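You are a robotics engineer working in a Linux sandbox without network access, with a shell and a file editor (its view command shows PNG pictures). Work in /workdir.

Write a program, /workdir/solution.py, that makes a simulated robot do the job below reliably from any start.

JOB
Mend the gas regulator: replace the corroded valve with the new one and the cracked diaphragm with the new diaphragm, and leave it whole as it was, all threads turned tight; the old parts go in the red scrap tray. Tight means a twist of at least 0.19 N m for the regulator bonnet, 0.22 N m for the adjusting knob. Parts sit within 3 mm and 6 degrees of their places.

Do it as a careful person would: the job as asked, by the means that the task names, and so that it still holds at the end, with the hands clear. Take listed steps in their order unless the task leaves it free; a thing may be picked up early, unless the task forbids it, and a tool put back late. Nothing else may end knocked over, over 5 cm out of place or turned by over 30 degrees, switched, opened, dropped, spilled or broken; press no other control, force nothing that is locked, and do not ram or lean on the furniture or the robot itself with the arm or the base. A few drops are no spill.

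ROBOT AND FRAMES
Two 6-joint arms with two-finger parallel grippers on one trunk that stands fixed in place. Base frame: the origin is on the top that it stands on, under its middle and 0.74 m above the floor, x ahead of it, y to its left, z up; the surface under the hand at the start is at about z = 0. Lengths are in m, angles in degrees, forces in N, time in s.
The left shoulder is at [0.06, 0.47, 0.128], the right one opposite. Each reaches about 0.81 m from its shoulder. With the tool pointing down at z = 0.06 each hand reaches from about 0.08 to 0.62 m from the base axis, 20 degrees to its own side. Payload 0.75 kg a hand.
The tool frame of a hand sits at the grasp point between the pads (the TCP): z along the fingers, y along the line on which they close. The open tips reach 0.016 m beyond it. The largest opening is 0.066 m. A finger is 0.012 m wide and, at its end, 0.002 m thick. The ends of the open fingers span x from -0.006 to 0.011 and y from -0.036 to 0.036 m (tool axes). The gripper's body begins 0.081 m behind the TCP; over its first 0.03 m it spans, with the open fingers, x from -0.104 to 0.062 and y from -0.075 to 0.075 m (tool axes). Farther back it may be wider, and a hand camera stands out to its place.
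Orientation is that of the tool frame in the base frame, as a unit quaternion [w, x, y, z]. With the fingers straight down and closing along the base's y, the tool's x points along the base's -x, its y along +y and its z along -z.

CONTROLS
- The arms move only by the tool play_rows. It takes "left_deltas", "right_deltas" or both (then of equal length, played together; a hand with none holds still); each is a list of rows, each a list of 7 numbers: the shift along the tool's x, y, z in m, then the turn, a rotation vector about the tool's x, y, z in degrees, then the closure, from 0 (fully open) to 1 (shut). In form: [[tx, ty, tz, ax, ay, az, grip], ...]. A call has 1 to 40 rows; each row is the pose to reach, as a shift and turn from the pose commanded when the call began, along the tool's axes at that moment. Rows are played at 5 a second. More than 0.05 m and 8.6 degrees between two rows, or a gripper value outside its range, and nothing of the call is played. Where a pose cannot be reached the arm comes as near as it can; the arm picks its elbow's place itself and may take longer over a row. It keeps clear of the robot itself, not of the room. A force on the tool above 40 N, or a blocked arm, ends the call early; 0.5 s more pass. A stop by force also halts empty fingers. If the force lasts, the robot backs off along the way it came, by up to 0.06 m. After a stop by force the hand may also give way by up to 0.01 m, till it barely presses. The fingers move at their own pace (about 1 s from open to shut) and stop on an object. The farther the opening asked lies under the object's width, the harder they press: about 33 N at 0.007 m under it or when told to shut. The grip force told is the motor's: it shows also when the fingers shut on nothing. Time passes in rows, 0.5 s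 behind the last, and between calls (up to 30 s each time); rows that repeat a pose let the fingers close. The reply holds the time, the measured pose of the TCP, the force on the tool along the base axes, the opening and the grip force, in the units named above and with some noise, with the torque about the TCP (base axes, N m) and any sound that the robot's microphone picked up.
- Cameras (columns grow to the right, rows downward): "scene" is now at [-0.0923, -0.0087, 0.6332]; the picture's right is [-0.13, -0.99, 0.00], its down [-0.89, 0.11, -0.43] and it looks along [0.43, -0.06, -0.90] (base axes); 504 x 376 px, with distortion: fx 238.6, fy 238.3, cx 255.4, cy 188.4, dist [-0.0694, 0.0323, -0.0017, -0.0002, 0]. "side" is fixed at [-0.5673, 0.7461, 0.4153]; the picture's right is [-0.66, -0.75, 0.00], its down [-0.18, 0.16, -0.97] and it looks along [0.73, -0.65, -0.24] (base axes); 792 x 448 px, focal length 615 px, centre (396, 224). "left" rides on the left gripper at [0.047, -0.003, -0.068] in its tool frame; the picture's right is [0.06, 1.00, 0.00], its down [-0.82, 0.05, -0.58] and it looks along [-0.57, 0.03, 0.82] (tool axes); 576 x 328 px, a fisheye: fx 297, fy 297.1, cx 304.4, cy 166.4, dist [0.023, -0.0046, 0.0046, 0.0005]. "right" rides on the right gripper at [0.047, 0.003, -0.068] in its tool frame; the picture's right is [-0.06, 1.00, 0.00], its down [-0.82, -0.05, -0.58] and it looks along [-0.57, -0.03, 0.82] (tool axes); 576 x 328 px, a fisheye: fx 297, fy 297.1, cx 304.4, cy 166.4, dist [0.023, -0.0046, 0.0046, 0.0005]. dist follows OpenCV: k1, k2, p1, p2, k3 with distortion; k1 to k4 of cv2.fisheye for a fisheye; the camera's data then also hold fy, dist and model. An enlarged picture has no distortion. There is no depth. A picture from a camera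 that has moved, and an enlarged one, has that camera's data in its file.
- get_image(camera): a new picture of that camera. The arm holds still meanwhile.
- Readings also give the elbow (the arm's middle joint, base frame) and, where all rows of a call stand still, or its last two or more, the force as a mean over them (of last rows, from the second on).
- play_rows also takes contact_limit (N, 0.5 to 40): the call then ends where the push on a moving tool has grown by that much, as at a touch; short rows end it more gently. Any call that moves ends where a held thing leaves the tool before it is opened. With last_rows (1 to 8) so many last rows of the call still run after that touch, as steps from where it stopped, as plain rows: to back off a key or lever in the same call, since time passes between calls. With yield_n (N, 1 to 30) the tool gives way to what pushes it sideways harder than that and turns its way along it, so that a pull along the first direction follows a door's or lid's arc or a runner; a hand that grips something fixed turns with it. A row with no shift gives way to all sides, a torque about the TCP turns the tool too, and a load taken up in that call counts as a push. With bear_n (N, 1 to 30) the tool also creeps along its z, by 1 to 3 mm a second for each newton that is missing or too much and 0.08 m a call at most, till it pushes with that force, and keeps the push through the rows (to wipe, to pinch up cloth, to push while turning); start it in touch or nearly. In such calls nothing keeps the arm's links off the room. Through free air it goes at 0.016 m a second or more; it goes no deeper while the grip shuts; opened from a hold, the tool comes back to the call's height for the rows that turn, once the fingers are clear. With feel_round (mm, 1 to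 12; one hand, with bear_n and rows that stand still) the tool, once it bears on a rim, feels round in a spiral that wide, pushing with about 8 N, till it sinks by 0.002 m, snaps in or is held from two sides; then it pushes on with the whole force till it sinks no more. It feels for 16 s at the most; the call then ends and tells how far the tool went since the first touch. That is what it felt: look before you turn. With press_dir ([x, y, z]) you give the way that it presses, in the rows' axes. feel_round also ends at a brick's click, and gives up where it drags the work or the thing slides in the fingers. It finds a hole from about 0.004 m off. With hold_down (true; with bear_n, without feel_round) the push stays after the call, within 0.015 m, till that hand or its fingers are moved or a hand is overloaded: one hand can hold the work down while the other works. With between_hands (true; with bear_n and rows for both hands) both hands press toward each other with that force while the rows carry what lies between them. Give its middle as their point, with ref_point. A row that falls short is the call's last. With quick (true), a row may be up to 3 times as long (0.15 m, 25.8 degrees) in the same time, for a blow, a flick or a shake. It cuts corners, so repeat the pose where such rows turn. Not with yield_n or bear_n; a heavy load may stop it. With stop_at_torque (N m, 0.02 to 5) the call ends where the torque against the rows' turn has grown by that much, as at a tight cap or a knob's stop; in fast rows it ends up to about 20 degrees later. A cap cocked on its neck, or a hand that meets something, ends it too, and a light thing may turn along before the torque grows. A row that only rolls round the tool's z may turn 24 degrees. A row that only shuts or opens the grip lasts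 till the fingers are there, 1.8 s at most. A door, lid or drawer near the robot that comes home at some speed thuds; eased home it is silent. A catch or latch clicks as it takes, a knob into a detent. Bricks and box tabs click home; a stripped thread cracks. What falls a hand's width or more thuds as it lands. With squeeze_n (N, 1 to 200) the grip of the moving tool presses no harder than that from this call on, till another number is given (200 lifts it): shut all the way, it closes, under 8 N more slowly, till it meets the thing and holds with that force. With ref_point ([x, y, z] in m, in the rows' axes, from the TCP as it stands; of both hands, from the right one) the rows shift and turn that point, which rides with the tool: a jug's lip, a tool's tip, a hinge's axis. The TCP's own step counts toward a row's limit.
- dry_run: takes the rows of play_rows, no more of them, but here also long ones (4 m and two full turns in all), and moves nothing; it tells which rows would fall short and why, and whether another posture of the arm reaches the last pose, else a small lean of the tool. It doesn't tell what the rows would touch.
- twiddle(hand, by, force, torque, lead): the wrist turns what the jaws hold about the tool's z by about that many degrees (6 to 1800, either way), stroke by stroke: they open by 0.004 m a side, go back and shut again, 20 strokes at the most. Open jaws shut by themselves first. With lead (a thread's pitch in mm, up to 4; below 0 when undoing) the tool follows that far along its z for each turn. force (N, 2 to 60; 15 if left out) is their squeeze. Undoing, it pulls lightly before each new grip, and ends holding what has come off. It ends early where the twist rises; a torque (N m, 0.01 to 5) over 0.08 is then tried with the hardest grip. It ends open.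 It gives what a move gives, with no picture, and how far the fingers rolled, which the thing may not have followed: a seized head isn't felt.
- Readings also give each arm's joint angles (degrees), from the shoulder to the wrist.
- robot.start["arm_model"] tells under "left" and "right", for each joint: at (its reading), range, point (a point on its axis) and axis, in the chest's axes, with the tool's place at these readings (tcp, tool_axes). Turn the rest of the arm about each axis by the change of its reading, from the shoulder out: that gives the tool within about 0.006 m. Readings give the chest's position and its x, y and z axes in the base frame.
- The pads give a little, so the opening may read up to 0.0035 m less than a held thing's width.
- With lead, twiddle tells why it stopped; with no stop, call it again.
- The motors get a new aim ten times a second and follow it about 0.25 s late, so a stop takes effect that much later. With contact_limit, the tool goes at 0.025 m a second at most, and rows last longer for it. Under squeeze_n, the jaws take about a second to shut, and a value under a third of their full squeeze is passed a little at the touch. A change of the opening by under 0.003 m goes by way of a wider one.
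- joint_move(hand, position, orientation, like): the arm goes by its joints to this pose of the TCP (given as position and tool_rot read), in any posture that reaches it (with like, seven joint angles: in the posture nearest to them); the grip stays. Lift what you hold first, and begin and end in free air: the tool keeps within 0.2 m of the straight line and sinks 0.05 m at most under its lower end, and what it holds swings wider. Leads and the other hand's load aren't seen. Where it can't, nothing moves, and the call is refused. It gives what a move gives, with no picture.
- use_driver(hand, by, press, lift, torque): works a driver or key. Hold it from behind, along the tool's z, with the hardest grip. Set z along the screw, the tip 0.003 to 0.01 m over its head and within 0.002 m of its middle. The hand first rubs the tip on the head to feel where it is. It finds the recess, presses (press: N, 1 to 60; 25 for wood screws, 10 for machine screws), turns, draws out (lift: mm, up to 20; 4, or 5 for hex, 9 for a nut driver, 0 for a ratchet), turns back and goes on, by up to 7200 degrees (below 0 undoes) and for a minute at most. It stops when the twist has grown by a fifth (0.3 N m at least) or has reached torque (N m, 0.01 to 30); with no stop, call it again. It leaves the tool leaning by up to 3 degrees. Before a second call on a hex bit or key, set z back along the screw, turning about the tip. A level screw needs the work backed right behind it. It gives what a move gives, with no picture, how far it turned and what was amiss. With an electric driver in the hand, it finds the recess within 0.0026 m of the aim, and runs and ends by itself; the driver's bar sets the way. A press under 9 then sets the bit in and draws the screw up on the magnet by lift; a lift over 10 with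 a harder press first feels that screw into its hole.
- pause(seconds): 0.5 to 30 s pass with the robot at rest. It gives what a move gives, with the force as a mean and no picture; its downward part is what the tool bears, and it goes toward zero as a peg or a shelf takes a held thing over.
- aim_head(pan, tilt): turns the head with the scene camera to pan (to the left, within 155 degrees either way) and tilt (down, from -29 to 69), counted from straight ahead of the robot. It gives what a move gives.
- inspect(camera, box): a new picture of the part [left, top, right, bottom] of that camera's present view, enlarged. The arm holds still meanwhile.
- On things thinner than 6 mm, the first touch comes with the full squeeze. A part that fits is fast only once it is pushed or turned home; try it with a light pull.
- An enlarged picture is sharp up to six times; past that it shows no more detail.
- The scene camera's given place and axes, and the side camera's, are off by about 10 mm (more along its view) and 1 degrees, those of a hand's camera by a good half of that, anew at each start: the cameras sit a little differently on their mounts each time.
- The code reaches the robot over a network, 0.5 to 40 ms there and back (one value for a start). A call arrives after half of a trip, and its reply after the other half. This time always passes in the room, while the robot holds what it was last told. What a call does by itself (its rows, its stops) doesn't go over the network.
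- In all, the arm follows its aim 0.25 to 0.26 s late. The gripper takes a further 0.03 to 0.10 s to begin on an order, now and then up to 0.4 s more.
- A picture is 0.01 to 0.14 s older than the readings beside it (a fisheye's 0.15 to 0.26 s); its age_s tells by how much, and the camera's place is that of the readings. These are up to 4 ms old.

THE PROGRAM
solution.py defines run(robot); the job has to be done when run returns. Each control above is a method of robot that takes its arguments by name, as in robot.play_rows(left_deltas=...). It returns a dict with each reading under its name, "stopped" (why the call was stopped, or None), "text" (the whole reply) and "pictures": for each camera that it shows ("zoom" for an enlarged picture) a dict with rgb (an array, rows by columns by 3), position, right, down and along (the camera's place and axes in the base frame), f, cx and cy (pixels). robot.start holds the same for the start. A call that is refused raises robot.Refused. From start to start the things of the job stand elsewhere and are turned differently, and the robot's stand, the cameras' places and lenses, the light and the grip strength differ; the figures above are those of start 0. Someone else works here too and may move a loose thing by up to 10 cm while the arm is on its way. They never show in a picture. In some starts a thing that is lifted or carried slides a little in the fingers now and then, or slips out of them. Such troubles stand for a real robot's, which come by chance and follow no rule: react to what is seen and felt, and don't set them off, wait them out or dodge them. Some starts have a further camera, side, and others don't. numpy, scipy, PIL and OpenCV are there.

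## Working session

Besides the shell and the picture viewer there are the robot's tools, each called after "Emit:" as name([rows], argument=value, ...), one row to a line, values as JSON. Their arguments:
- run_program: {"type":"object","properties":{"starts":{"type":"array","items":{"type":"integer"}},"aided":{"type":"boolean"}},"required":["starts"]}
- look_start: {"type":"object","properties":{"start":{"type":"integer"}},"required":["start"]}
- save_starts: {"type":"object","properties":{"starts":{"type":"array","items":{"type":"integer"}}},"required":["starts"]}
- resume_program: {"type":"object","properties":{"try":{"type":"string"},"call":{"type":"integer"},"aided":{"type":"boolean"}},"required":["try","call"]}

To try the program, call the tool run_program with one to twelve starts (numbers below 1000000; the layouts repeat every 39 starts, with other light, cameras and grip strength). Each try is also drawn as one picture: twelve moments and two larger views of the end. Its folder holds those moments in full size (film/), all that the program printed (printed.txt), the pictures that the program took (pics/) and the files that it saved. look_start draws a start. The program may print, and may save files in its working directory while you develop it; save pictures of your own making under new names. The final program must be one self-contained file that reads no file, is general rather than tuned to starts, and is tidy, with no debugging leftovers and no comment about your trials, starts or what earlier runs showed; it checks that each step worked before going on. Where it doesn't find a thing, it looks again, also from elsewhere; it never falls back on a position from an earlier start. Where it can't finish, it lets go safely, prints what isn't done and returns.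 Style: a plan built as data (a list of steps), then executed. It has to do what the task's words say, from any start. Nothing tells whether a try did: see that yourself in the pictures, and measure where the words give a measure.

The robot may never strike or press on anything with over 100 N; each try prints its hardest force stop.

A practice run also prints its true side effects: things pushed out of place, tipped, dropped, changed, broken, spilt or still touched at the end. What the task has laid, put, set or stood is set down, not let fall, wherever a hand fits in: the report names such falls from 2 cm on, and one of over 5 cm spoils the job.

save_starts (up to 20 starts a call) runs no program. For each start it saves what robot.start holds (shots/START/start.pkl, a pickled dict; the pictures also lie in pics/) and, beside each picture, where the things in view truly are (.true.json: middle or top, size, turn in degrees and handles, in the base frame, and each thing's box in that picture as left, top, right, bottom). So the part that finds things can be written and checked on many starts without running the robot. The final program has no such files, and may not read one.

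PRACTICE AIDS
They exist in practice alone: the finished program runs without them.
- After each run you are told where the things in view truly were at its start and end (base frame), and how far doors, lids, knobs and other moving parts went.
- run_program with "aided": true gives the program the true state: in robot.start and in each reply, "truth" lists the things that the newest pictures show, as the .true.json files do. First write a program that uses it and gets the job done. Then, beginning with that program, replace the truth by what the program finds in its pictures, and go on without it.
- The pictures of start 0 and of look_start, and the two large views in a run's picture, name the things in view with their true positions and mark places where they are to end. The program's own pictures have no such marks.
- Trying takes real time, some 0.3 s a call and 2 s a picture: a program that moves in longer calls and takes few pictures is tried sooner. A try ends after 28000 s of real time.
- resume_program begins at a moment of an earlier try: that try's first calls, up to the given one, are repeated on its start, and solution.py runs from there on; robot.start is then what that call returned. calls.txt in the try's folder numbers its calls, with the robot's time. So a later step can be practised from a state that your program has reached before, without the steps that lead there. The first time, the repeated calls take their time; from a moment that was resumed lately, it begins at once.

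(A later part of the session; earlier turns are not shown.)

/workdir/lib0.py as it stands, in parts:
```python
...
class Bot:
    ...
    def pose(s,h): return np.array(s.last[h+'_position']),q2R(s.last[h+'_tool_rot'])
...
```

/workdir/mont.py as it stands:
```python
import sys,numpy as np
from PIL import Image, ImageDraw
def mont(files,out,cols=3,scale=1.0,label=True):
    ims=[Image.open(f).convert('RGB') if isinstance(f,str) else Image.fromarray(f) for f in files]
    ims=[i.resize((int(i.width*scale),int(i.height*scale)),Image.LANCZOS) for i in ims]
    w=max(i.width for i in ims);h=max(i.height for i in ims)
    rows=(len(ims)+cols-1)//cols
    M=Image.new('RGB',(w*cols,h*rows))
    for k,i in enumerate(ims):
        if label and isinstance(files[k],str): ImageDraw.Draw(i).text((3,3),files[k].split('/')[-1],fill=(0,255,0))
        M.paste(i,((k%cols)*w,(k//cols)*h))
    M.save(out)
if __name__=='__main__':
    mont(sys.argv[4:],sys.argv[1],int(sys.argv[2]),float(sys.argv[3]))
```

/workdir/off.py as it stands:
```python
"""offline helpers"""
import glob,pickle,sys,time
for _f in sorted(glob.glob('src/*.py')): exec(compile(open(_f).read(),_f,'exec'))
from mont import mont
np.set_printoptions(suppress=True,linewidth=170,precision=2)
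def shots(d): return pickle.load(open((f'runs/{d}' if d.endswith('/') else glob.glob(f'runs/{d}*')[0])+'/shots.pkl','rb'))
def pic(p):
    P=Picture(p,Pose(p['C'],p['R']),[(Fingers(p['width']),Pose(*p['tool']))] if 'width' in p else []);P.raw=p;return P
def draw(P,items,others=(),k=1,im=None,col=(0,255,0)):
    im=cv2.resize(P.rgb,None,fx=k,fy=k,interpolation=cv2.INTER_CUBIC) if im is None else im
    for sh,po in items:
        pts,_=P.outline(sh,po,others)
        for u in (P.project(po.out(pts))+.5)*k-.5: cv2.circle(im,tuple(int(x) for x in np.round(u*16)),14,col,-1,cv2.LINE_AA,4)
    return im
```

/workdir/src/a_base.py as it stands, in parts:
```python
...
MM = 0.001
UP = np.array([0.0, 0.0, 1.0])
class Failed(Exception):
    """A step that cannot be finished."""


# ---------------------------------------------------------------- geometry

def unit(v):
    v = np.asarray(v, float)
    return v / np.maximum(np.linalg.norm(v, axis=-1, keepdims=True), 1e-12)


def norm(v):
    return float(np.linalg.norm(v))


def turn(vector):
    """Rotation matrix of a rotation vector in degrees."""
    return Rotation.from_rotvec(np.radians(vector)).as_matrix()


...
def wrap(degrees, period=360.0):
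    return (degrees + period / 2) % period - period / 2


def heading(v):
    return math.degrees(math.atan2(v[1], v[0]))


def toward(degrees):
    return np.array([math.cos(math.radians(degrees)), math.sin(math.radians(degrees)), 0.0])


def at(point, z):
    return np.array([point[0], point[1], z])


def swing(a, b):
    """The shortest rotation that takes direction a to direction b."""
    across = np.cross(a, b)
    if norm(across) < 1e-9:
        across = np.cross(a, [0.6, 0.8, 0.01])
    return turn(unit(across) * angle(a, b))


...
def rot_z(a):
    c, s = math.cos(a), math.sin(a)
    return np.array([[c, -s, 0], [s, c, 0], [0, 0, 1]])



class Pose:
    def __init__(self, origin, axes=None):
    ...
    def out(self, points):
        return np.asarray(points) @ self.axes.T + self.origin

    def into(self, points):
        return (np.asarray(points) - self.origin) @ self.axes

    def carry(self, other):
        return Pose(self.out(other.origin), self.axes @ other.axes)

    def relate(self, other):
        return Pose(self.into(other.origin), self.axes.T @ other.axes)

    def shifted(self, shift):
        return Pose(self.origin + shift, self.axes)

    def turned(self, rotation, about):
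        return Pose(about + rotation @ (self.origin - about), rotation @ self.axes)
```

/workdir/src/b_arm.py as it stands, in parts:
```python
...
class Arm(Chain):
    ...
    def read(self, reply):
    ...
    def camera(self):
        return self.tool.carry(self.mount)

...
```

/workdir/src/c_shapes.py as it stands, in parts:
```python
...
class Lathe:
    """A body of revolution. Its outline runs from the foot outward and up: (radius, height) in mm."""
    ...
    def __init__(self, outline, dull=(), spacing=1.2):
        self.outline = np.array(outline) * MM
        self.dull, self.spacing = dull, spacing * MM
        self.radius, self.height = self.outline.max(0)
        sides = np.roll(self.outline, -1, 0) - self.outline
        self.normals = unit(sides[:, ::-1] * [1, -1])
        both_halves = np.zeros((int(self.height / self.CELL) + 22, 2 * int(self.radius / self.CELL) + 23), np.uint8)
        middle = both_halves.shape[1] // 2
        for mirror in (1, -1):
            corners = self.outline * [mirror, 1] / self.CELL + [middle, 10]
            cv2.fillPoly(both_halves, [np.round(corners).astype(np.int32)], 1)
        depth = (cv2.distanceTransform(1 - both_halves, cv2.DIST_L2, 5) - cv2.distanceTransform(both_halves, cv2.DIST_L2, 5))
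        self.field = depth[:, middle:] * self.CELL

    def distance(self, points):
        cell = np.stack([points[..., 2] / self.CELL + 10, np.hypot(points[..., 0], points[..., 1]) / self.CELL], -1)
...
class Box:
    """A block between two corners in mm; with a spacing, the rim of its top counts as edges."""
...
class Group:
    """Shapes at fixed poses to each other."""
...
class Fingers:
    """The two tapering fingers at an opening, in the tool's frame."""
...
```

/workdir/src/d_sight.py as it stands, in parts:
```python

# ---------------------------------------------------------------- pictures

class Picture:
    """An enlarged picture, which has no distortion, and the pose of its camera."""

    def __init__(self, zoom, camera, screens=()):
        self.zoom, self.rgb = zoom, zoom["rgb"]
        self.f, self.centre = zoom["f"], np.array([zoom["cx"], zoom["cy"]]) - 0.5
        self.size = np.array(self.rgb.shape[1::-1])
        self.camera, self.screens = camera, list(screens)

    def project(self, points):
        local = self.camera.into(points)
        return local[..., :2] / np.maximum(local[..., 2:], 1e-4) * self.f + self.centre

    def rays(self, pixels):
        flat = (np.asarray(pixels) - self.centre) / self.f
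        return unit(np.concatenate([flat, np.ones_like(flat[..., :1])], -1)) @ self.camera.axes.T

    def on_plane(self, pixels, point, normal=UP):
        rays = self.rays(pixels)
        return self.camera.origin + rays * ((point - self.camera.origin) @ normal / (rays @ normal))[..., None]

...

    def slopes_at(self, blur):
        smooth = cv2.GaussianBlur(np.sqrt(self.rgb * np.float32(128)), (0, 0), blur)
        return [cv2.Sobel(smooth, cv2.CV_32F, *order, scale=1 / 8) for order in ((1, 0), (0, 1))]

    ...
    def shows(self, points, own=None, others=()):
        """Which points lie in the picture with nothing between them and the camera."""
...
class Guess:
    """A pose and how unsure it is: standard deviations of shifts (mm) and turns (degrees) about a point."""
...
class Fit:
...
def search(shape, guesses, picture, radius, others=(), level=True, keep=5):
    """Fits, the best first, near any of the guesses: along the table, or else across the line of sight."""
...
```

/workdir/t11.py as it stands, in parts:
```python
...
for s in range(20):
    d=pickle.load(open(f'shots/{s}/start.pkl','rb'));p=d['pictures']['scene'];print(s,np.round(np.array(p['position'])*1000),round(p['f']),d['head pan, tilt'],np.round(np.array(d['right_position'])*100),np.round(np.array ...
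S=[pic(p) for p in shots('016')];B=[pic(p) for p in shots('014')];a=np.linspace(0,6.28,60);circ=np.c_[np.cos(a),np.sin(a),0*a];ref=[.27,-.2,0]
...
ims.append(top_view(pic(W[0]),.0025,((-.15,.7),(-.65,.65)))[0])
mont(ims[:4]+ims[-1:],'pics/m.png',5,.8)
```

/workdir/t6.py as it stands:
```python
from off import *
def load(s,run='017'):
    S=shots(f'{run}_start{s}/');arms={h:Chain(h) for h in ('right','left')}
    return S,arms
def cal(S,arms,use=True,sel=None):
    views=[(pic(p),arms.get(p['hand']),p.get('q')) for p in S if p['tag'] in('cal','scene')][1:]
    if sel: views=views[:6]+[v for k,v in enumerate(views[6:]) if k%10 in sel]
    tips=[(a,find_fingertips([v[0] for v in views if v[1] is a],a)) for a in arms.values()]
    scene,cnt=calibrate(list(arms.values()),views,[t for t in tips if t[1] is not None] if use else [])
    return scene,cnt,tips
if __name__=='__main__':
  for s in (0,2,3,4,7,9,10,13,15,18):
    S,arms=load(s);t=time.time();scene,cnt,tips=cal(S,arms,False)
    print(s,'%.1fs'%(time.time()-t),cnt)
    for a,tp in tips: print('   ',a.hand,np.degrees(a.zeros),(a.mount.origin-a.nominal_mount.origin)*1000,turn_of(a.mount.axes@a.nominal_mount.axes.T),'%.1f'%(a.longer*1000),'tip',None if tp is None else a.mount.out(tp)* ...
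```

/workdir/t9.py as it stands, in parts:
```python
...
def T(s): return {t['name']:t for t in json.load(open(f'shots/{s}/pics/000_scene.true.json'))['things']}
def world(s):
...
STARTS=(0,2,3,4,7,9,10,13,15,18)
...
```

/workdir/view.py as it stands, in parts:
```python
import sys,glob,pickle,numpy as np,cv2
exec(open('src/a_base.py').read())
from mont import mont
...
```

```bash
cd /workdir && cat > tmp.py <<'E'
from off import *
S=shots('016');ims=[]
for i in (18,20,22,24,26,28,30,32,34,37,38,39,40,41,42):
    im=S[i]['rgb'].copy();cv2.putText(im,f"{i} {S[i]['tag']}",(4,30),0,1,(0,255,0),2);ims.append(im)
for r in ('013','014'):
    S=shots(r);print(r,[(i,p['tag']) for i,p in enumerate(S)])
mont(ims,'pics/m.png',5,.55)
print([(t['name'],t.get('centre')) for t in shots('016')[22]['truth'] or []])
E
python3 tmp.py
```

```text
013 [(0, 'before'), (1, 'held'), (2, 'side'), (3, 'put'), (4, 'before'), (5, 'held'), (6, 'side'), (7, 'put'), (8, 'before'), (9, 'held'), (10, 'side'), (11, 'put'), (12, ''), (13, '')]
014 [(0, 'before'), (1, 'held'), (2, 'side'), (3, 'empty'), (4, 'valve'), (5, 'in'), (6, 'before'), (7, 'held'), (8, 'dia'), (9, 'in')]
[('regulator body', [0.25, -0.026, 0.036]), ('new valve', [0.059, 0.146, 0.011]), ('new diaphragm', [0.302, 0.129, 0.01]), ('slip ring', [0.171, -0.272, 0.006]), ('pressure spring', [0.212, -0.201, 0.019]), ('spring button', [0.212, -0.202, 0.04]), ('regulator bonnet', [0.133, -0.201, 0.035]), ('adjusting knob', [0.133, -0.201, 0.075]), ('corroded valve', [0.242, -0.026, 0.069]), ('cracked diaphragm', [0.342, -0.171, 0.01]), ('scrap tray', None), ('red scrap tray', [0.33, -0.28, 0.014]), ('service board', [0.254, 0.269, 0.005]), ('red towel', [0.277, 0.57, 0.02]), ('bent rod', [0.224, 0.732, 0.022])]
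```

View /workdir/pics/m.png

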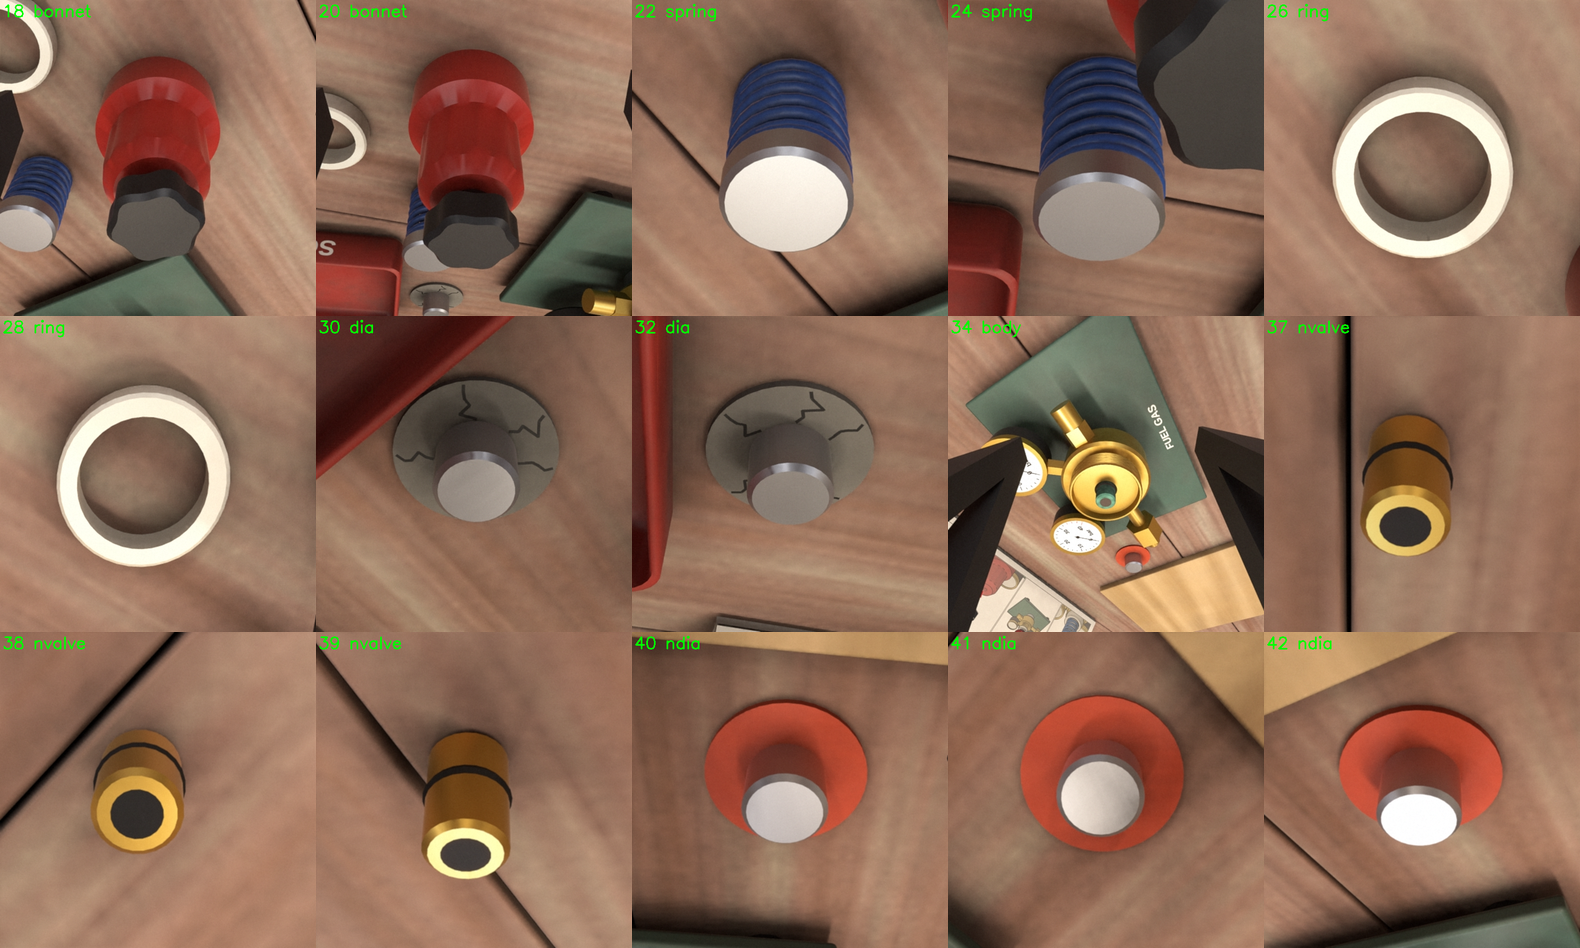

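```bash
cd /workdir
python3 - <<'E'
import re
p='src/a_base.py';s=open(p).read()
s=s.replace('''    """A step that cannot be finished."""
''','''    """A step that cannot be finished."""


class Mishap(Exception):
    """Something that another attempt may put right."""
''')
s=s.replace("    return np.array([[c, -s, 0], [s, c, 0], [0, 0, 1]])\n\n\n\n","    return np.array([[c, -s, 0], [s, c, 0], [0, 0, 1]])\n\n\n")
s=s.replace('''def swing(a, b):''','''def circles(rims, count):
    """Points on level circles round the z axis, each given by its radius and height."""
    return np.array([r * toward(360 * k / count) + z * UP for r, z in rims for k in range(count)])


def lattice(*spans):
    return np.stack(np.meshgrid(*spans, indexing="ij"), -1).reshape(-1, len(spans))


def swing(a, b):''')
open(p,'w').write(s)

p='src/d_sight.py';s=open(p).read()
s=s.replace('''class Picture:
    """An enlarged picture, which has no distortion, and the pose of its camera."""

    def __init__(self, zoom, camera, screens=()):
''','''# Tints are log(red / green), log(blue / green) and log(green), each less the table's: their mean and their spread.
COLOURS = {
    "plate": ((-0.37, 0.04, -0.15), (0.09, 0.06, 0.5)),
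    "tray": ((0.58, 0.05, -0.65), (0.15, 0.07, 0.6)),
    "board": ((-0.03, -0.18, 0.3), (0.07, 0.06, 0.4)),
    "paper": ((-0.17, 0.08, 0.4), (0.06, 0.06, 0.4)),
    "brass": ((0.08, -0.62, 0.0), (0.16, 0.2, 0.9)),
    "orange": ((0.66, -0.16, -0.3), (0.2, 0.11, 0.7)),
    "red": ((0.8, 0.02, -0.8), (0.3, 0.12, 0.8)),
    "green": ((-0.5, -0.03, -0.1), (0.13, 0.12, 0.8)),
    "blue": ((-0.45, 0.65, -0.6), (0.22, 0.22, 0.8)),
    "white": ((-0.2, 0.08, 0.6), (0.06, 0.07, 0.3)),
    "steel": ((-0.2, 0.16, 0.3), (0.08, 0.07, 0.5)),
    "grey": ((-0.17, 0.05, -0.25), (0.07, 0.07, 0.4)),
    "black": ((-0.2, 0.15, -0.9), (0.14, 0.15, 0.5)),
}


class Picture:
    """An enlarged picture, which has no distortion, with the pose of its camera and the table's tint in that camera."""

    def __init__(self, zoom, camera, screens=(), table=0.0):
''')
s=s.replace("        self.camera, self.screens = camera, list(screens)\n","        self.camera, self.screens, self.table = camera, list(screens), table\n")
s=s.replace('''    def slopes_at(self, blur):''','''    def sample(self, layer, points, outside=0.0):
        """What a map of the picture holds where points appear."""
        pixels = np.round(np.clip(self.project(points), -1, self.size)).astype(int) + 1
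        border = [(1, 1), (1, 1)] + [(0, 0)] * (layer.ndim - 2)
        return np.pad(layer, border, constant_values=outside)[pixels[..., 1], pixels[..., 0]]

    @cached_property
    def tints(self):
        red, green, blue = np.moveaxis(np.log(cv2.GaussianBlur(self.rgb.astype(np.float32), (0, 0), 0.8) + 3), -1, 0)
        return np.dstack([red - green, blue - green, green])

    def likeness(self, colour):
        mean, spread = COLOURS[colour]
        return np.exp(-0.5 * np.sum(((self.tints - self.table - mean) / spread) ** 2, -1)).astype(np.float32)

    def slopes_at(self, blur):''')
open(p,'w').write(s)

p='src/c_shapes.py';s=open(p).read()
s=s.replace('''        self.field = depth[:, middle:] * self.CELL
''','''        self.field = depth[:, middle:] * self.CELL
        self.rims, self.middle = circles(self.outline, 12), self.height / 2 * UP
''')
open(p,'w').write(s)
E
cat > src/f_things.py <<'E'


# ---------------------------------------------------------------- the things of the job (mm)

VALVE = Lathe([(0, 0), (6, 0), (7, 1), (7, 8.9), (7.3, 9.4), (7, 10), (7, 21), (6, 22), (3.95, 22), (0, 22)], (4,), 0.6)
DIAPHRAGM = Lathe([(0, 14), (8, 14), (8, 0), (23, 0), (23, 2.8), (11.2, 2.8), (11.2, 17.6), (9.85, 19), (0, 19)])
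RING = Lathe([(17.4, 0), (22, 0), (23, 1), (23, 11), (22, 12), (17.4, 12)])
SPRING = Lathe([(13.9, 0), (15.9, 2.1), (15.9, 35.9), (13.9, 38), (11.9, 35.9), (11.9, 2.1)], (0, 3))
BUTTON = Lathe([(0, 0), (10, 0), (11, 1), (11, 6), (16, 6), (16, 13.45), (14.5, 15), (0, 15)])
BONNET = Lathe([(0, 58), (18, 58), (18, 25), (26.5, 22), (26.5, 0), (30, 0), (30, 25.1), (22.2, 31.2), (22, 63.2), (16.6, 69.3),
                (9, 69.3), (9, 74.7), (17.4, 77.5), (17.4, 88.5), (15.6, 90.5), (0, 90.5)], (1, 2, 3), 1.5)
HOUSING = Lathe([(0, 14), (20, 14), (20, 32.4), (34, 32.4), (34, 56), (32, 58), (26.2, 58), (26.2, 70), (25.2, 72), (24.1, 72),
                 (23.6, 66), (8, 66), (8, 58), (0, 58)], (1, 2, 12), 1.5)
GAUGE = Lathe([(0, 35), (25, 35), (25, 55.3), (21.6, 55), (0, 55)], (1,), 3)
BODY = Group([HOUSING, (GAUGE, Pose([0.0427, 0.0545, 0])), (GAUGE, Pose([-0.0427, 0.0545, 0])),
              Box((-95, -65, 0), (95, 75, 14), 5), Box((-93, -14, 32), (-30, 14, 60)), Box((30, -10, 36), (61, 10, 56)),
              Box((-35, 24, 38), (35, 42, 52))])
BOARD = Box((-100, -130, 0), (100, 130, 9), 5)
TRAY = Group([Box((-75, -60, 0), (75, 60, 4)), Box((-75, -60, 0), (-69, 60, 28), 4), Box((69, -60, 0), (75, 60, 28), 4),
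              Box((-75, -60, 0), (75, -54, 28), 4), Box((-75, 54, 0), (75, 60, 28), 4)])
LEAFLET_SLOPE = Pose([0, 0, 0], turn([63, 0, 0]))
LEAFLET = Group([(Box((-210, 0, -80), (210, 297, 0), 8), LEAFLET_SLOPE)])
ROBOT_STAND = Group([Box((-50, -50, 0), (50, 50, 55)), Box((-40, -40, 0), (40, 40, 110)),
                     (Box((-20, -20, 0), (20, 20, 600)), Pose([0, 0, 0.1], turn([0, -14, 0]))),
                     *(Box((-150, y - 110, 0), (170, y + 110, 40)) for y in (470, -470)),
                     *(Box((-10, y - 70, 0), (130, y + 70, 160)) for y in (470, -470))])


@dataclass(eq=False)
class Fixture:
    """A large thing, first spotted as a rectangle of one colour: its half sides, and its pose on the thing."""
    name: str
    shape: object
    colour: str
    half_sides: tuple
    face: Pose
    pose: Pose = None


@dataclass(eq=False)
class Part:
    """A part of the regulator. Its pose is that of its foot; it has none while it is held or lost."""
    name: str
    shape: Lathe
    seat: float             # height of its foot in the regulator
    grip: tuple             # height on it and width at which it is pinched while it stands
    fallen_grip: tuple      # the same while it does not
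    rests: tuple            # the tilts at which it can lie, but for standing
    paint: list             # colours, the main one first, each with circles (radius, height) that show it
    pose: Pose = None

    @property
    def centre(self):
        return self.pose.out(self.shape.middle)


def fixtures():
    return [Fixture("regulator", BODY, "plate", (95, 70), Pose([0, 0.005, 0.014])),
            Fixture("tray", TRAY, "tray", (75, 60), Pose([0, 0, 0.018])),
            Fixture("board", BOARD, "board", (100, 130), Pose([0, 0, 0.009])),
            Fixture("leaflet", LEAFLET, "paper", (210, 148), LEAFLET_SLOPE.carry(Pose([0, 0.148, 0])))]


def parts():
    valve, stem = (VALVE, 58, (14.5, 14), (12, 14), (90, 180)), [(7, 4), (7, 13), (7, 18), (5, 22), (5, 0)]
    diaphragm, disc = (DIAPHRAGM, 66, (9, 22.4), (1.4, 46), (129, 180)), [(16, 2.8), (20, 2.8), (14, 0), (19, 0)]
    return [Part("corroded valve", *valve, [("green", stem)]),
            Part("new valve", *valve, [("brass", stem), ("black", [(2, 22)]), ("brass", [(2, 0)])]),
            Part("cracked diaphragm", *diaphragm, [("grey", disc)]),
            Part("new diaphragm", *diaphragm, [("orange", disc)]),
            Part("ring", RING, 69, (5.5, 46), (6, 46), (90,), [("white", [(19.7, 12), (19.7, 0), (23, 6)])]),
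            Part("spring", SPRING, 69, (25, 32), (19, 32), (90,), [("blue", [(15.9, z) for z in range(4, 36, 3)])]),
            Part("button", BUTTON, 101, (8.5, 32), (10, 32), (52, 180), [("steel", [(5, 15), (11, 15), (4, 0), (8, 0), (16, 10)])]),
            Part("bonnet", BONNET, 59, (50, 43.4), (45, 43.4), (98, 180), [("red", [(30, 12), (26, 28.2), (22.1, 45), (28, 0)])])]
E
cat > tmp.py <<'E'
from off import *
P_={p.name:p for p in parts()}
S=shots('016')
def table_of(P): 
    return np.median(P.tints.reshape(-1,3),0)
ref=np.median([table_of(pic(S[i])) for i in (37,38,39,40,41,42,26,28)],0);print('ref',ref)
tr={'ring':(26,30,(0.171-.0045,-0.272,0)),'cracked diaphragm':(30,34,(0.342-.0045,-0.171,0)),'new valve':(37,40,(0.059,0.146,0)),'new diaphragm':(40,43,(0.302,0.129,0)),'bonnet':(18,22,(0.129,-0.201,0)),'corroded valve':(34,37,(.2375,-.0255,.058)),'button':(22,26,(.208,-.202,.032)),'spring':(22,26,(.208,-.202,0))}
for n,(a,b,c) in tr.items():
    part=P_[n];c=np.array(c)
    for i in range(a,b):
        P=pic(S[i]);oth={'corroded valve':[(HOUSING,Pose(at(c,0)))],'spring':[(BUTTON,Pose(c+.032*UP))],'button':[(SPRING,Pose(at(c,0)))]}.get(n,[])
        F=search(part.shape,[Guess(Pose(c),c+part.shape.middle,(5,5,1.5,8,8,.01))],P,.02,oth)
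        if not F: print(n,i,'none');continue
        f=F[0];o=[]
        for col,rims in part.paint:
            X=f.pose.out(circles(np.array(rims)*MM,12));X=X[P.shows(X,(part.shape,f.pose),oth)]
            if len(X)>3:
                v=P.sample(P.tints,X)-ref;P.table=ref;L=P.sample(P.likeness(col),X)
                o.append(f'{col} n{len(X)} {np.median(v,0)} sd{np.std(v,0)} share {np.mean(L>.1):.2f}')
        print(n,i,'%.2f'%f.score,f.pose.origin*1000,'%.1f'%f.pose.tilt,*o)
E
python3 tmp.py
```

```text
ref [ 0.29 -0.19  4.73]
ring 26 0.79 [ 170.37 -269.81    2.68] 0.4 white n17 [-0.28  0.1   0.81] sd[0.07 0.03 0.36] share 0.88
ring 27 0.78 [ 169.24 -272.57   -0.42] 0.1 white n17 [-0.23  0.08  0.68] sd[0.08 0.04 0.41] share 0.76
ring 28 0.80 [ 168.63 -273.69    2.96] 0.5 white n17 [-0.26  0.09  0.79] sd[0.06 0.03 0.33] share 0.88
ring 29 0.84 [ 169.39 -272.27   -0.27] 0.1 white n12 [-0.22  0.08  0.58] sd[0.01 0.   0.08] share 1.00
cracked diaphragm 30 0.57 [ 339.26 -170.25   -0.7 ] 0.4 grey n19 [-0.19  0.06 -0.33] sd[0.02 0.02 0.23] share 1.00
cracked diaphragm 31 0.64 [ 339.24 -170.77   -0.49] 0.2 grey n21 [-0.2   0.06 -0.2 ] sd[0.01 0.01 0.23] share 1.00
cracked diaphragm 32 0.54 [ 339.67 -170.46   -0.44] 0.2 grey n18 [-0.2   0.06 -0.16] sd[0.01 0.01 0.27] share 1.00
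cracked diaphragm 33 0.69 [ 339.03 -170.75   -0.81] 0.1 grey n24 [-0.19  0.06 -0.2 ] sd[0.01 0.01 0.17] share 1.00
new valve 37 0.58 [ 54.38 143.89  -0.34] 0.1 brass n33 [ 0.03 -0.43 -0.24] sd[0.13 0.21 0.47] share 0.76 black n12 [-0.2   0.16 -0.84] sd[0.01 0.02 0.02] share 1.00
new valve 38 0.63 [ 54.27 143.94  -0.17] 0.1 brass n30 [ 0.02 -0.47 -0.12] sd[0.07 0.2  0.44] share 0.80 black n12 [-0.19  0.14 -0.84] sd[0.01 0.01 0.01] share 1.00
new valve 39 0.59 [ 54.4  143.79  -0.22] 0.1 brass n33 [ 0.05 -0.18 -0.21] sd[0.21 0.29 0.59] share 0.45 black n12 [-0.2   0.16 -0.58] sd[0.01 0.01 0.01] share 1.00
new diaphragm 40 0.65 [298.29 128.33  -0.03] 0.3 orange n18 [ 0.58 -0.13 -0.43] sd[0.02 0.03 0.07] share 1.00
new diaphragm 41 0.72 [297.7  128.64  -0.13] 0.3 orange n21 [ 0.6  -0.17 -0.47] sd[0.03 0.03 0.12] share 1.00
new diaphragm 42 0.64 [298.   128.22   0.1 ] 0.3 orange n18 [ 0.56 -0.12 -0.29] sd[0.04 0.05 0.09] share 1.00
bonnet 18 0.40 [ 130.73 -201.32   -0.23] 0.4 red n17 [ 0.86 -0.01 -0.88] sd[0.23 0.04 0.18] share 0.94
bonnet 19 0.39 [ 130.32 -201.67   -0.42] 0.5 red n17 [ 0.81 -0.01 -0.94] sd[0.28 0.03 0.21] share 0.94
bonnet 20 0.44 [ 131.37 -201.34    0.01] 0.5 red n20 [ 0.82 -0.02 -0.85] sd[0.24 0.05 0.27] share 0.90
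bonnet 21 0.43 [ 130.64 -201.76   -0.5 ] 0.1 red n6 [ 0.95 -0.02 -1.01] sd[0.07 0.03 0.1 ] share 1.00
corroded valve 34 0.51 [238.91 -25.46  57.5 ] 0.4 green n29 [-0.51 -0.03  0.29] sd[0.18 0.2  0.48] share 0.72
corroded valve 35 0.49 [239.55 -29.58  60.4 ] 6.4 green n24 [-0.56 -0.04  0.22] sd[0.15 0.11 0.53] share 0.88
corroded valve 36 0.52 [240.79 -24.99  57.75] 2.1 green n29 [-0.56 -0.02  0.06] sd[0.24 0.24 0.4 ] share 0.69
button 22 0.73 [ 209.88 -202.51   31.88] 0.2 steel n30 [-0.24  0.14  0.72] sd[0.08 0.03 0.42] share 0.87
button 23 0.67 [ 210.58 -203.11   30.97] 0.2 steel n30 [-0.23  0.14  0.41] sd[0.08 0.04 0.36] share 0.83
button 24 0.66 [ 210.39 -202.45   32.01] 0.1 steel n30 [-0.22  0.13  0.28] sd[0.07 0.03 0.28] share 0.83
button 25 0.70 [ 209.85 -202.62   31.99] 0.5 steel n27 [-0.23  0.14  0.27] sd[0.04 0.01 0.23] share 0.96
spring 22 0.55 [ 209.54 -202.07    0.75] 0.9 blue n62 [-0.44  0.65 -0.73] sd[0.14 0.12 0.19] share 0.97
spring 23 0.52 [ 210.86 -202.78    0.05] 0.9 blue n55 [-0.39  0.62 -0.83] sd[0.11 0.09 0.16] share 1.00
spring 24 0.37 [ 211.44 -201.65    1.22] 2.4 blue n66 [-0.38  0.59 -0.79] sd[0.15 0.15 0.32] share 0.91
spring 25 none
```

```bash
cd /workdir && sed -i 's/"brass": ((0.08, -0.62, 0.0), (0.16, 0.2, 0.9))/"brass": ((0.05, -0.55, -0.1), (0.16, 0.18, 0.8))/; s/"orange": ((0.66, -0.16, -0.3)/"orange": ((0.62, -0.15, -0.35)/; s/"white": ((-0.2, 0.08, 0.6), (0.06, 0.07, 0.3))/"white": ((-0.23, 0.09, 0.65), (0.07, 0.07, 0.35))/; s/"steel": ((-0.2, 0.16, 0.3), (0.08, 0.07, 0.5))/"steel": ((-0.22, 0.14, 0.35), (0.08, 0.07, 0.55))/; s/"grey": ((-0.17, 0.05, -0.25)/"grey": ((-0.19, 0.06, -0.25)/' src/d_sight.py
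cat > src/g_bench.py <<'E'


# ---------------------------------------------------------------- what is known of the bench

class Bench:
    def __init__(self):
        self.regulator, self.tray, self.board, self.leaflet = self.fixtures = fixtures()
        self.parts = {part.name: part for part in parts()}

    def solids(self, without=None, near=None):
        """Shapes and poses of the things whose places are known."""
        things = [thing for thing in (*self.fixtures, *self.parts.values()) if thing.pose and thing is not without]
        return [(thing.shape, thing.pose) for thing in things if near is None or norm((thing.pose.origin - near)[:2]) < 0.17]

    def gap(self, points, without=None):
        """Distance to the nearest thing but the table."""
        solids = self.solids(without) + [(ROBOT_STAND, Pose([0, 0, 0]))]
        return np.min([shape.distance(pose.into(points)) for shape, pose in solids], 0)

    def distance(self, points, without=None):
        return np.minimum(self.gap(points, without), points[..., 2])

    def first_hit(self, picture, pixel, without):
        """Where the sight through a pixel meets the table or a known thing."""
        ray, eye = picture.rays(pixel), picture.camera.origin
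        path = eye + ray * ((np.arange(min(0.16, eye[2] - 0.03), -0.002, -0.001) - eye[2]) / min(ray[2], -0.05))[:, None]
        return path[np.argmax(self.distance(path, without) <= 0.5 * MM)]

    def top_under(self, part, place):
        """Height of the highest thing within a part's width of a place."""
        column = place + circles([(r, z) for r in np.linspace(0, part.shape.radius + 2 * MM, 8)
                                  for z in np.arange(0, 0.15, 0.001) - place[2]], 6)
        return column[self.distance(column, part) <= 0.5 * MM, 2].max()

    def seat(self, part):
        return self.regulator.pose.carry(Pose(part.seat * MM * UP))

    def seated(self, part, pose, slack=1.0):
        miss = self.seat(part).into(pose.origin)
        return norm(miss[:2]) < 2 * MM * slack and abs(miss[2]) < 1.8 * MM * slack and pose.tilt < 4 * slack

    def move_regulator(self, pose):
        """Takes a newly measured pose of the regulator, and with it of the parts in it."""
        for part in self.parts.values():
            if part.pose and norm(self.regulator.pose.into(part.centre)[:2]) < 0.02:
                part.pose = pose.carry(self.regulator.pose.relate(part.pose))
        self.regulator.pose = pose

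    def lies(self, part, goal):
        """Whether a part is in its seat, in the tray, or aside on the table."""
        if goal == "seat":
            return self.seated(part, part.pose)
        if goal == "tray":
            return bool(np.all(np.abs(self.tray.pose.into(part.pose.out(part.shape.rims))) < [0.074, 0.059, 0.04]))
        return part.pose.out(part.shape.rims)[:, 2].min() < 0.018

    def places(self, part, goal):
        """Where a part's foot may be set, each place with a cost."""
        if goal == "seat":
            return [(0.0, self.seat(part).origin)]
        if goal == "tray":
            free = np.array([0.066, 0.051]) - part.shape.radius
            spots = self.tray.pose.out(lattice(np.linspace(-1, 1, 9) * free[0], np.linspace(-1, 1, 5) * free[1], [4 * MM]))
            least, ample = 3 * MM, 0.02
        else:
            spots = lattice(np.arange(0.08, 0.47, 0.015), np.arange(-0.37, 0.37, 0.015), [0.0])
            least, ample = 0.02, 0.05
        gaps = self.gap(spots + (0.026 if goal == "tray" else 0.004) * UP, part) - part.shape.radius
        for other in self.parts.values():
            if other.pose and other is not part:
                apart = np.linalg.norm((spots - other.centre)[:, :2], axis=1) - other.shape.radius - part.shape.radius
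                gaps = np.minimum(gaps, apart - (0 if goal == "tray" else other.shape.height / 3))
        costs = 3 * np.maximum(1 - gaps / ample, 0) + 4 * np.linalg.norm(spots - self.regulator.pose.origin, axis=1)
        return [(cost, spot) for cost, spot, gap in zip(costs, spots, gaps) if gap > least]
E
cat > src/h_eyes.py <<'E'


# ---------------------------------------------------------------- finding things in pictures

FISHEYE_F, FISHEYE_CENTRE, FISHEYE_SIZE = 297, np.array([304.4, 166.4]), (576, 328)
WIDE_BOX = (90, 0, 520, 328)
TILES = lattice([0.13, 0.38], [-0.27, 0.0, 0.27], [0.0])


class Eyes:
    """The cameras. None stands for the scene camera, an arm for the camera on its hand."""

    def __init__(self, robot):
        self.robot, self.lens = robot, robot.start["pictures"]["scene"]
        self.scene = Pose(self.lens["position"], np.c_[self.lens["right"], self.lens["down"], self.lens["along"]])
        self.tables = {}

    def take(self, arm, box):
        reply = self.robot.inspect(camera=arm.hand if arm else "scene", box=[int(side) for side in box])
        screens = [(Fingers(arm.width), arm.tool)] if arm else []
        return Picture(reply["pictures"]["zoom"], arm.camera if arm else self.scene, screens, self.tables.get(arm, 0.0))

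    def glance(self, arm, point, size):
        """An enlarged picture that spans about a size round a point."""
        sight = (arm.camera if arm else self.scene).into(point)
        if arm:
            middle = FISHEYE_CENTRE + FISHEYE_F * math.atan2(norm(sight[:2]), sight[2]) * unit(sight[:2])
            half, whole = np.full(2, FISHEYE_F * math.atan(size / 2 / norm(sight))), FISHEYE_SIZE
        else:
            middle = sight[:2] / sight[2] * self.lens["f"] + [self.lens["cx"], self.lens["cy"]]
            half, whole = np.array([0.5, 0.39]) * size * self.lens["f"] / sight[2], self.lens["rgb"].shape[1::-1]
        middle = np.clip(middle, 0, whole)
        return self.take(arm, np.r_[np.maximum(middle - half, 0), np.minimum(middle + half, whole)])

    def tiles(self):
        return [self.glance(None, point, 0.38) for point in TILES]

    def learn_table(self, arm, pictures):
        table = lattice(np.arange(0.05, 0.45, 0.01), np.arange(-0.4, 0.4, 0.01), [0.0])
        tints = np.vstack([picture.sample(picture.tints, table, np.nan) for picture in pictures])
        wood = tints[(tints[:, 0] > 0.08) & (tints[:, 0] < 0.5) & (tints[:, 2] > 4)]
        self.tables[arm] = np.median(wood, 0)


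def spot_fixture(fixture, picture):
    """The pose at which a fixture's rectangle has most of its colour just inside and least just outside."""
    likeness = cv2.GaussianBlur(picture.likeness(fixture.colour), (0, 0), 1.5)
    along = np.linspace(-0.9, 0.9, 7)
    border = np.vstack([lattice([-1, 1], along, [0]), lattice(along, [-1, 1], [0])])
    inner, outer = (fixture.face.out(border * (np.r_[fixture.half_sides, 0] + grown) * MM) for grown in (-10, 10))
    places = lattice(np.arange(0.05, 0.62, 0.01), np.arange(-0.45, 0.45, 0.01), [0.0])
    found = []
    for yaw in range(-180, 0, 6):
        axes = turn([0, 0, yaw])
        inside, outside = (picture.sample(likeness, places[:, None] + rim @ axes.T).mean(1) for rim in (inner, outer))
        found.append(Fit(Pose(places[np.argmax(inside - outside)], axes), np.max(inside - outside)))
    return max(found, key=lambda fit: fit.score)


def fit_fixture(fixture, picture, near, radius, yaws=(0,), others=()):
    guesses = [Guess(near.turned(turn([0, 0, yaw]), near.origin), near.origin + 0.03 * UP, (9, 9, 0.7, 0.1, 0.1, 3))
               for yaw in yaws]
    fits = search(fixture.shape, guesses, picture, radius, others)
    return fits[0] if fits else Fit(near)


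def spot_part(part, picture, bench):
    """Places where a patch of a part's colour and size stands out, each with how clearly it does."""
    likeness = picture.likeness(part.paint[0][0])
    scale = picture.scale(picture.on_plane(picture.size / 2, 0.01 * UP))
    blur = 0.55 * part.shape.radius * scale
    patches = cv2.GaussianBlur(likeness, (0, 0), blur) - cv2.GaussianBlur(likeness, (0, 0), 2.5 * blur)
    peaks = np.argwhere((patches == ndimage.maximum_filter(patches, int(4 * blur))) & (patches > 0.04))
    found = []
    for v, u in sorted(peaks, key=lambda peak: -patches[tuple(peak)])[:12]:
        hit = bench.first_hit(picture, np.array([u, v]), part)
        if TABLE[0][0] - 0.05 < hit[0] < bench.leaflet.pose.origin[0] + 0.1 and abs(hit[1]) < TABLE[1][1]:
            spot = picture.on_plane(np.array([u, v]), hit + min(part.shape.radius, part.shape.height / 2) * UP)
            found.append((patches[v, u] * (1 if hit[2] < 0.012 else 0.3), spot, hit[2]))
    return found


def painted(part, pose, picture, others):
    """The share of a part's visible surface that has its colour, for the colour that fits worst."""
    shares = []
    for colour, rims in part.paint:
        points = circles(np.array(rims) * MM, 12)
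        facing = part.shape.distance(points + 1.5 * MM * unit(pose.into(picture.camera.origin) - points)) > 0.4 * MM
        points = pose.out(points[facing])
        points = points[picture.shows(points, (part.shape, pose), others)]
        if len(points) >= 5:
            shares.append(np.mean(picture.sample(picture.likeness(colour), points) > 0.08))
    return min(shares, default=0.5)


def recognise(part, picture, poses, radius, others, doubt=(5, 5, 2, 8, 8, 8), level=True):
    """The best fit of a part near any of some poses. Its score counts both edges and colours."""
    guesses = [Guess(pose, pose.out(part.shape.middle), doubt) for pose in poses]
    fits = search(part.shape, guesses, picture, radius, others, level, keep=min(4 + len(poses) // 3, 14))
    fits = [replace(fit, score=fit.score * min(2 * painted(part, fit.pose, picture, others), 1)) for fit in fits]
    return max(fits, key=lambda fit: fit.score, default=Fit(None))


def resting_poses(part, centre, floor):
    """The ways in which a part may lie, or lean on something, round a point."""
    turns = [(0, 0)] + [(yaw, 14) for yaw in range(0, 360, 45)]
    for tilt in part.rests:
        turns += [(0, 180)] if tilt == 180 else [(yaw, tilt) for yaw in range(0, 360, 15)]
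    poses = []
    for yaw, tilt in turns:
        axes = turn([0, 0, yaw]) @ turn([0, tilt, 0])
        poses.append(Pose(at(centre - axes @ part.shape.middle, floor - (part.shape.rims @ axes[2]).min()), axes))
    return poses
E
cat > tmp.py <<'E'
from t9 import *
for s in STARTS:
    W=world(s);t=T(s);B=Bench();E=Eyes.__new__(Eyes);E.tables={}
    tiles=[pic(p) for p in W[1:7]];wide=pic(W[0]);E.learn_table(None,tiles)
    for P in tiles+[wide]: P.table=E.tables[None]
    o=[];t0=time.time()
    for f,n in zip(B.fixtures,('regulator bonnet','red scrap tray','service board','regulator leaflet')):
        c=spot_fixture(f,wide)
        P=max(tiles,key=lambda P:-norm(P.project(c.pose.origin)-P.size/2)) if f.name in('regulator','tray') else wide
        oth=[(BONNET,c.pose.shifted(.059*UP))] if f.name=='regulator' else []
        F=fit_fixture(f,P,c.pose,.02,(-4,0,4),oth);f.pose=F.pose
        tr=at(t[n]['centre'],0)
        if f.name=='leaflet': tr=tr-.096*toward(t[n]['yaw']+90)
        o.append(f"{f.name[:4]} {c.score:.2f} {F.score:.2f} {np.round((F.pose.origin-tr)[:2]*1000)} {wrap(heading(F.pose.axes[:,0])-t[n]['yaw']):.0f}")
    B.parts['bonnet'].pose=B.seat(B.parts['bonnet'])
    print(s,'%.1fs'%(time.time()-t0),E.tables[None],*o,sep=' | ')
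    for n in ('new valve','new diaphragm'):
        sp=sorted([x for P in tiles for x in spot_part(B.parts[n],P,B)],key=lambda x:-x[0])
        print('    ',n,[(round(float(a),2),int(norm((b-t[n]['centre'])[:2])*1000)) for a,b,c in sp[:6]])
E
python3 tmp.py
```

```text
0 | 2.1s | [ 0.24 -0.16  4.81] | regu 0.60 0.54 [-3. -0.] 1 | tray 0.49 0.39 [-6.  4.] 1 | boar 0.85 0.75 [-5. -0.] 0 | leaf 0.64 0.79 [-1.  1.] 0
     new valve [(0.34, 5), (0.34, 6), (0.11, 278), (0.11, 277), (0.11, 276), (0.1, 277)]
     new diaphragm [(0.28, 18), (0.26, 18), (0.23, 15), (0.09, 380), (0.06, 383), (0.02, 188)]
2 | 1.6s | [ 0.24 -0.2   4.88] | regu 0.54 0.51 [-4.  0.] -1 | tray 0.58 0.39 [-15.   2.] -1 | boar 0.75 0.70 [-0. -0.] -1 | leaf 0.60 0.79 [-2. -2.] -1
     new valve [(0.28, 2), (0.17, 268), (0.13, 249), (0.12, 188), (0.12, 194), (0.1, 260)]
     new diaphragm [(0.29, 11), (0.28, 11), (0.23, 10), (0.09, 417), (0.06, 461), (0.02, 228)]
3 | 1.7s | [ 0.28 -0.24  4.97] | regu 0.64 0.64 [-2.  1.] -1 | tray 0.47 0.41 [-14.  12.] -1 | boar 0.74 0.74 [ 1. -1.] -0 | leaf 0.63 0.80 [ 2. -1.] -1
     new valve [(0.27, 2), (0.24, 1), (0.24, 7), (0.24, 2), (0.11, 129), (0.11, 193)]
     new diaphragm [(0.27, 10), (0.15, 18), (0.09, 451), (0.08, 458), (0.07, 478), (0.06, 551)]
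4 | 1.7s | [ 0.26 -0.18  4.88] | regu 0.62 0.68 [ 4. -2.] -1 | tray 0.55 0.36 [-3. -0.] -1 | boar 0.82 0.76 [ 6. -3.] -0 | leaf 0.60 0.78 [ 8. -3.] -0
     new valve [(0.27, 1), (0.26, 0), (0.1, 115), (0.1, 144), (0.1, 168), (0.1, 142)]
     new diaphragm [(0.25, 11), (0.24, 10), (0.07, 485), (0.06, 508), (0.02, 200), (0.01, 238)]
7 | 1.9s | [ 0.31 -0.25  4.83] | regu 0.59 0.56 [-6. -2.] 0 | tray 0.53 0.32 [-22.   5.] -0 | boar 0.86 0.77 [-4. -2.] 0 | leaf 0.52 0.75 [-2. -2.] 0
     new valve [(0.22, 5), (0.11, 385), (0.1, 385), (0.1, 559), (0.1, 385), (0.1, 559)]
     new diaphragm [(0.29, 18), (0.13, 10), (0.09, 463), (0.07, 449), (0.06, 474), (0.05, 480)]
9 | 1.7s | [ 0.31 -0.25  4.65] | regu 0.55 0.61 [ 1. -2.] -1 | tray 0.44 0.29 [-3. -5.] 2 | boar 0.71 0.75 [ 4. -4.] -1 | leaf 0.28 0.37 [-97.  15.] 1
     new valve [(0.27, 7), (0.25, 6), (0.09, 352), (0.09, 135), (0.09, 232), (0.09, 135)]
     new diaphragm [(0.26, 11), (0.23, 13), (0.06, 497), (0.06, 472), (0.02, 192), (0.01, 195)]
10 | 1.7s | [ 0.23 -0.28  4.9 ] | regu 0.51 0.51 [1. 0.] -1 | tray 0.32 0.35 [-3.  4.] -0 | boar 0.77 0.75 [ 1. -2.] -0 | leaf 0.29 0.25 [-109.   -7.] -5
     new valve [(0.3, 4), (0.29, 4), (0.27, 4), (0.27, 3), (0.16, 8), (0.12, 233)]
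     new diaphragm [(0.22, 16), (0.03, 295), (0.03, 225), (0.02, 215), (0.02, 229), (0.02, 216)]
13 | 1.8s | [ 0.32 -0.26  4.72] | regu 0.60 0.67 [ 0. -0.] 0 | tray 0.53 0.44 [-3.  4.] -0 | boar 0.79 0.73 [ 0. -1.] -0 | leaf 0.81 0.79 [3. 0.] -1
     new valve [(0.28, 2), (0.27, 2), (0.1, 167), (0.1, 110), (0.09, 110), (0.09, 105)]
     new diaphragm [(0.26, 13), (0.23, 13), (0.2, 10), (0.11, 438), (0.07, 395), (0.01, 175)]
15 | 1.8s | [ 0.28 -0.15  4.7 ] | regu 0.58 0.59 [-3.  1.] 1 | tray 0.44 0.36 [-4.  4.] 0 | boar 0.77 0.75 [-5.  0.] 1 | leaf 0.49 0.76 [1. 2.] 1
     new valve [(0.27, 6), (0.1, 228), (0.1, 231), (0.09, 166), (0.09, 211), (0.08, 183)]
     new diaphragm [(0.28, 11), (0.26, 17), (0.07, 543), (0.07, 514), (0.02, 331)]
18 | 1.8s | [ 0.26 -0.18  4.84] | regu 0.63 0.72 [4. 2.] -0 | tray 0.52 0.35 [-16.  11.] 0 | boar 0.81 0.73 [2. 1.] 1 | leaf 0.43 0.80 [7. 3.] 1
     new valve [(0.27, 3), (0.27, 2), (0.11, 268), (0.11, 268), (0.09, 159), (0.09, 154)]
     new diaphragm [(0.25, 12), (0.07, 567), (0.07, 618), (0.06, 17), (0.05, 569), (0.05, 635)]
```

```bash
cd /workdir && cat > tmp.py <<'E'
from t9 import *
ims=[]
for s in (0,7):
    W=world(s);t=T(s);tr=t['red scrap tray'];po=Pose(at(tr['centre'],0)+({0:[-.003,0,0],7:[-.006,-.002,0]}[s]),turn([0,0,tr['yaw']]))
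    c=[]
    for p in W[1:]:
        P=pic(p)
        X=po.out(lattice([-.08,.08],[-.065,.065],[0,.028]))
        if P.shows(X).sum()>=7: c.append((P.scale(po.origin),P,X))
    for sc,P,X in sorted(c,key=lambda x:-x[0])[:2]:
        im=draw(P,[(TRAY,po)],k=3);u=P.project(X)*3;a=np.maximum(u.min(0)-15,0).astype(int);b=(u.max(0)+15).astype(int)
        im=im[a[1]:b[1],a[0]:b[0]];k=700/max(im.shape[:2]);ims.append(cv2.resize(im,None,fx=k,fy=k))
mont(ims,'pics/m.png',2,1)
E
python3 tmp.py
```

```text
(no output)
```

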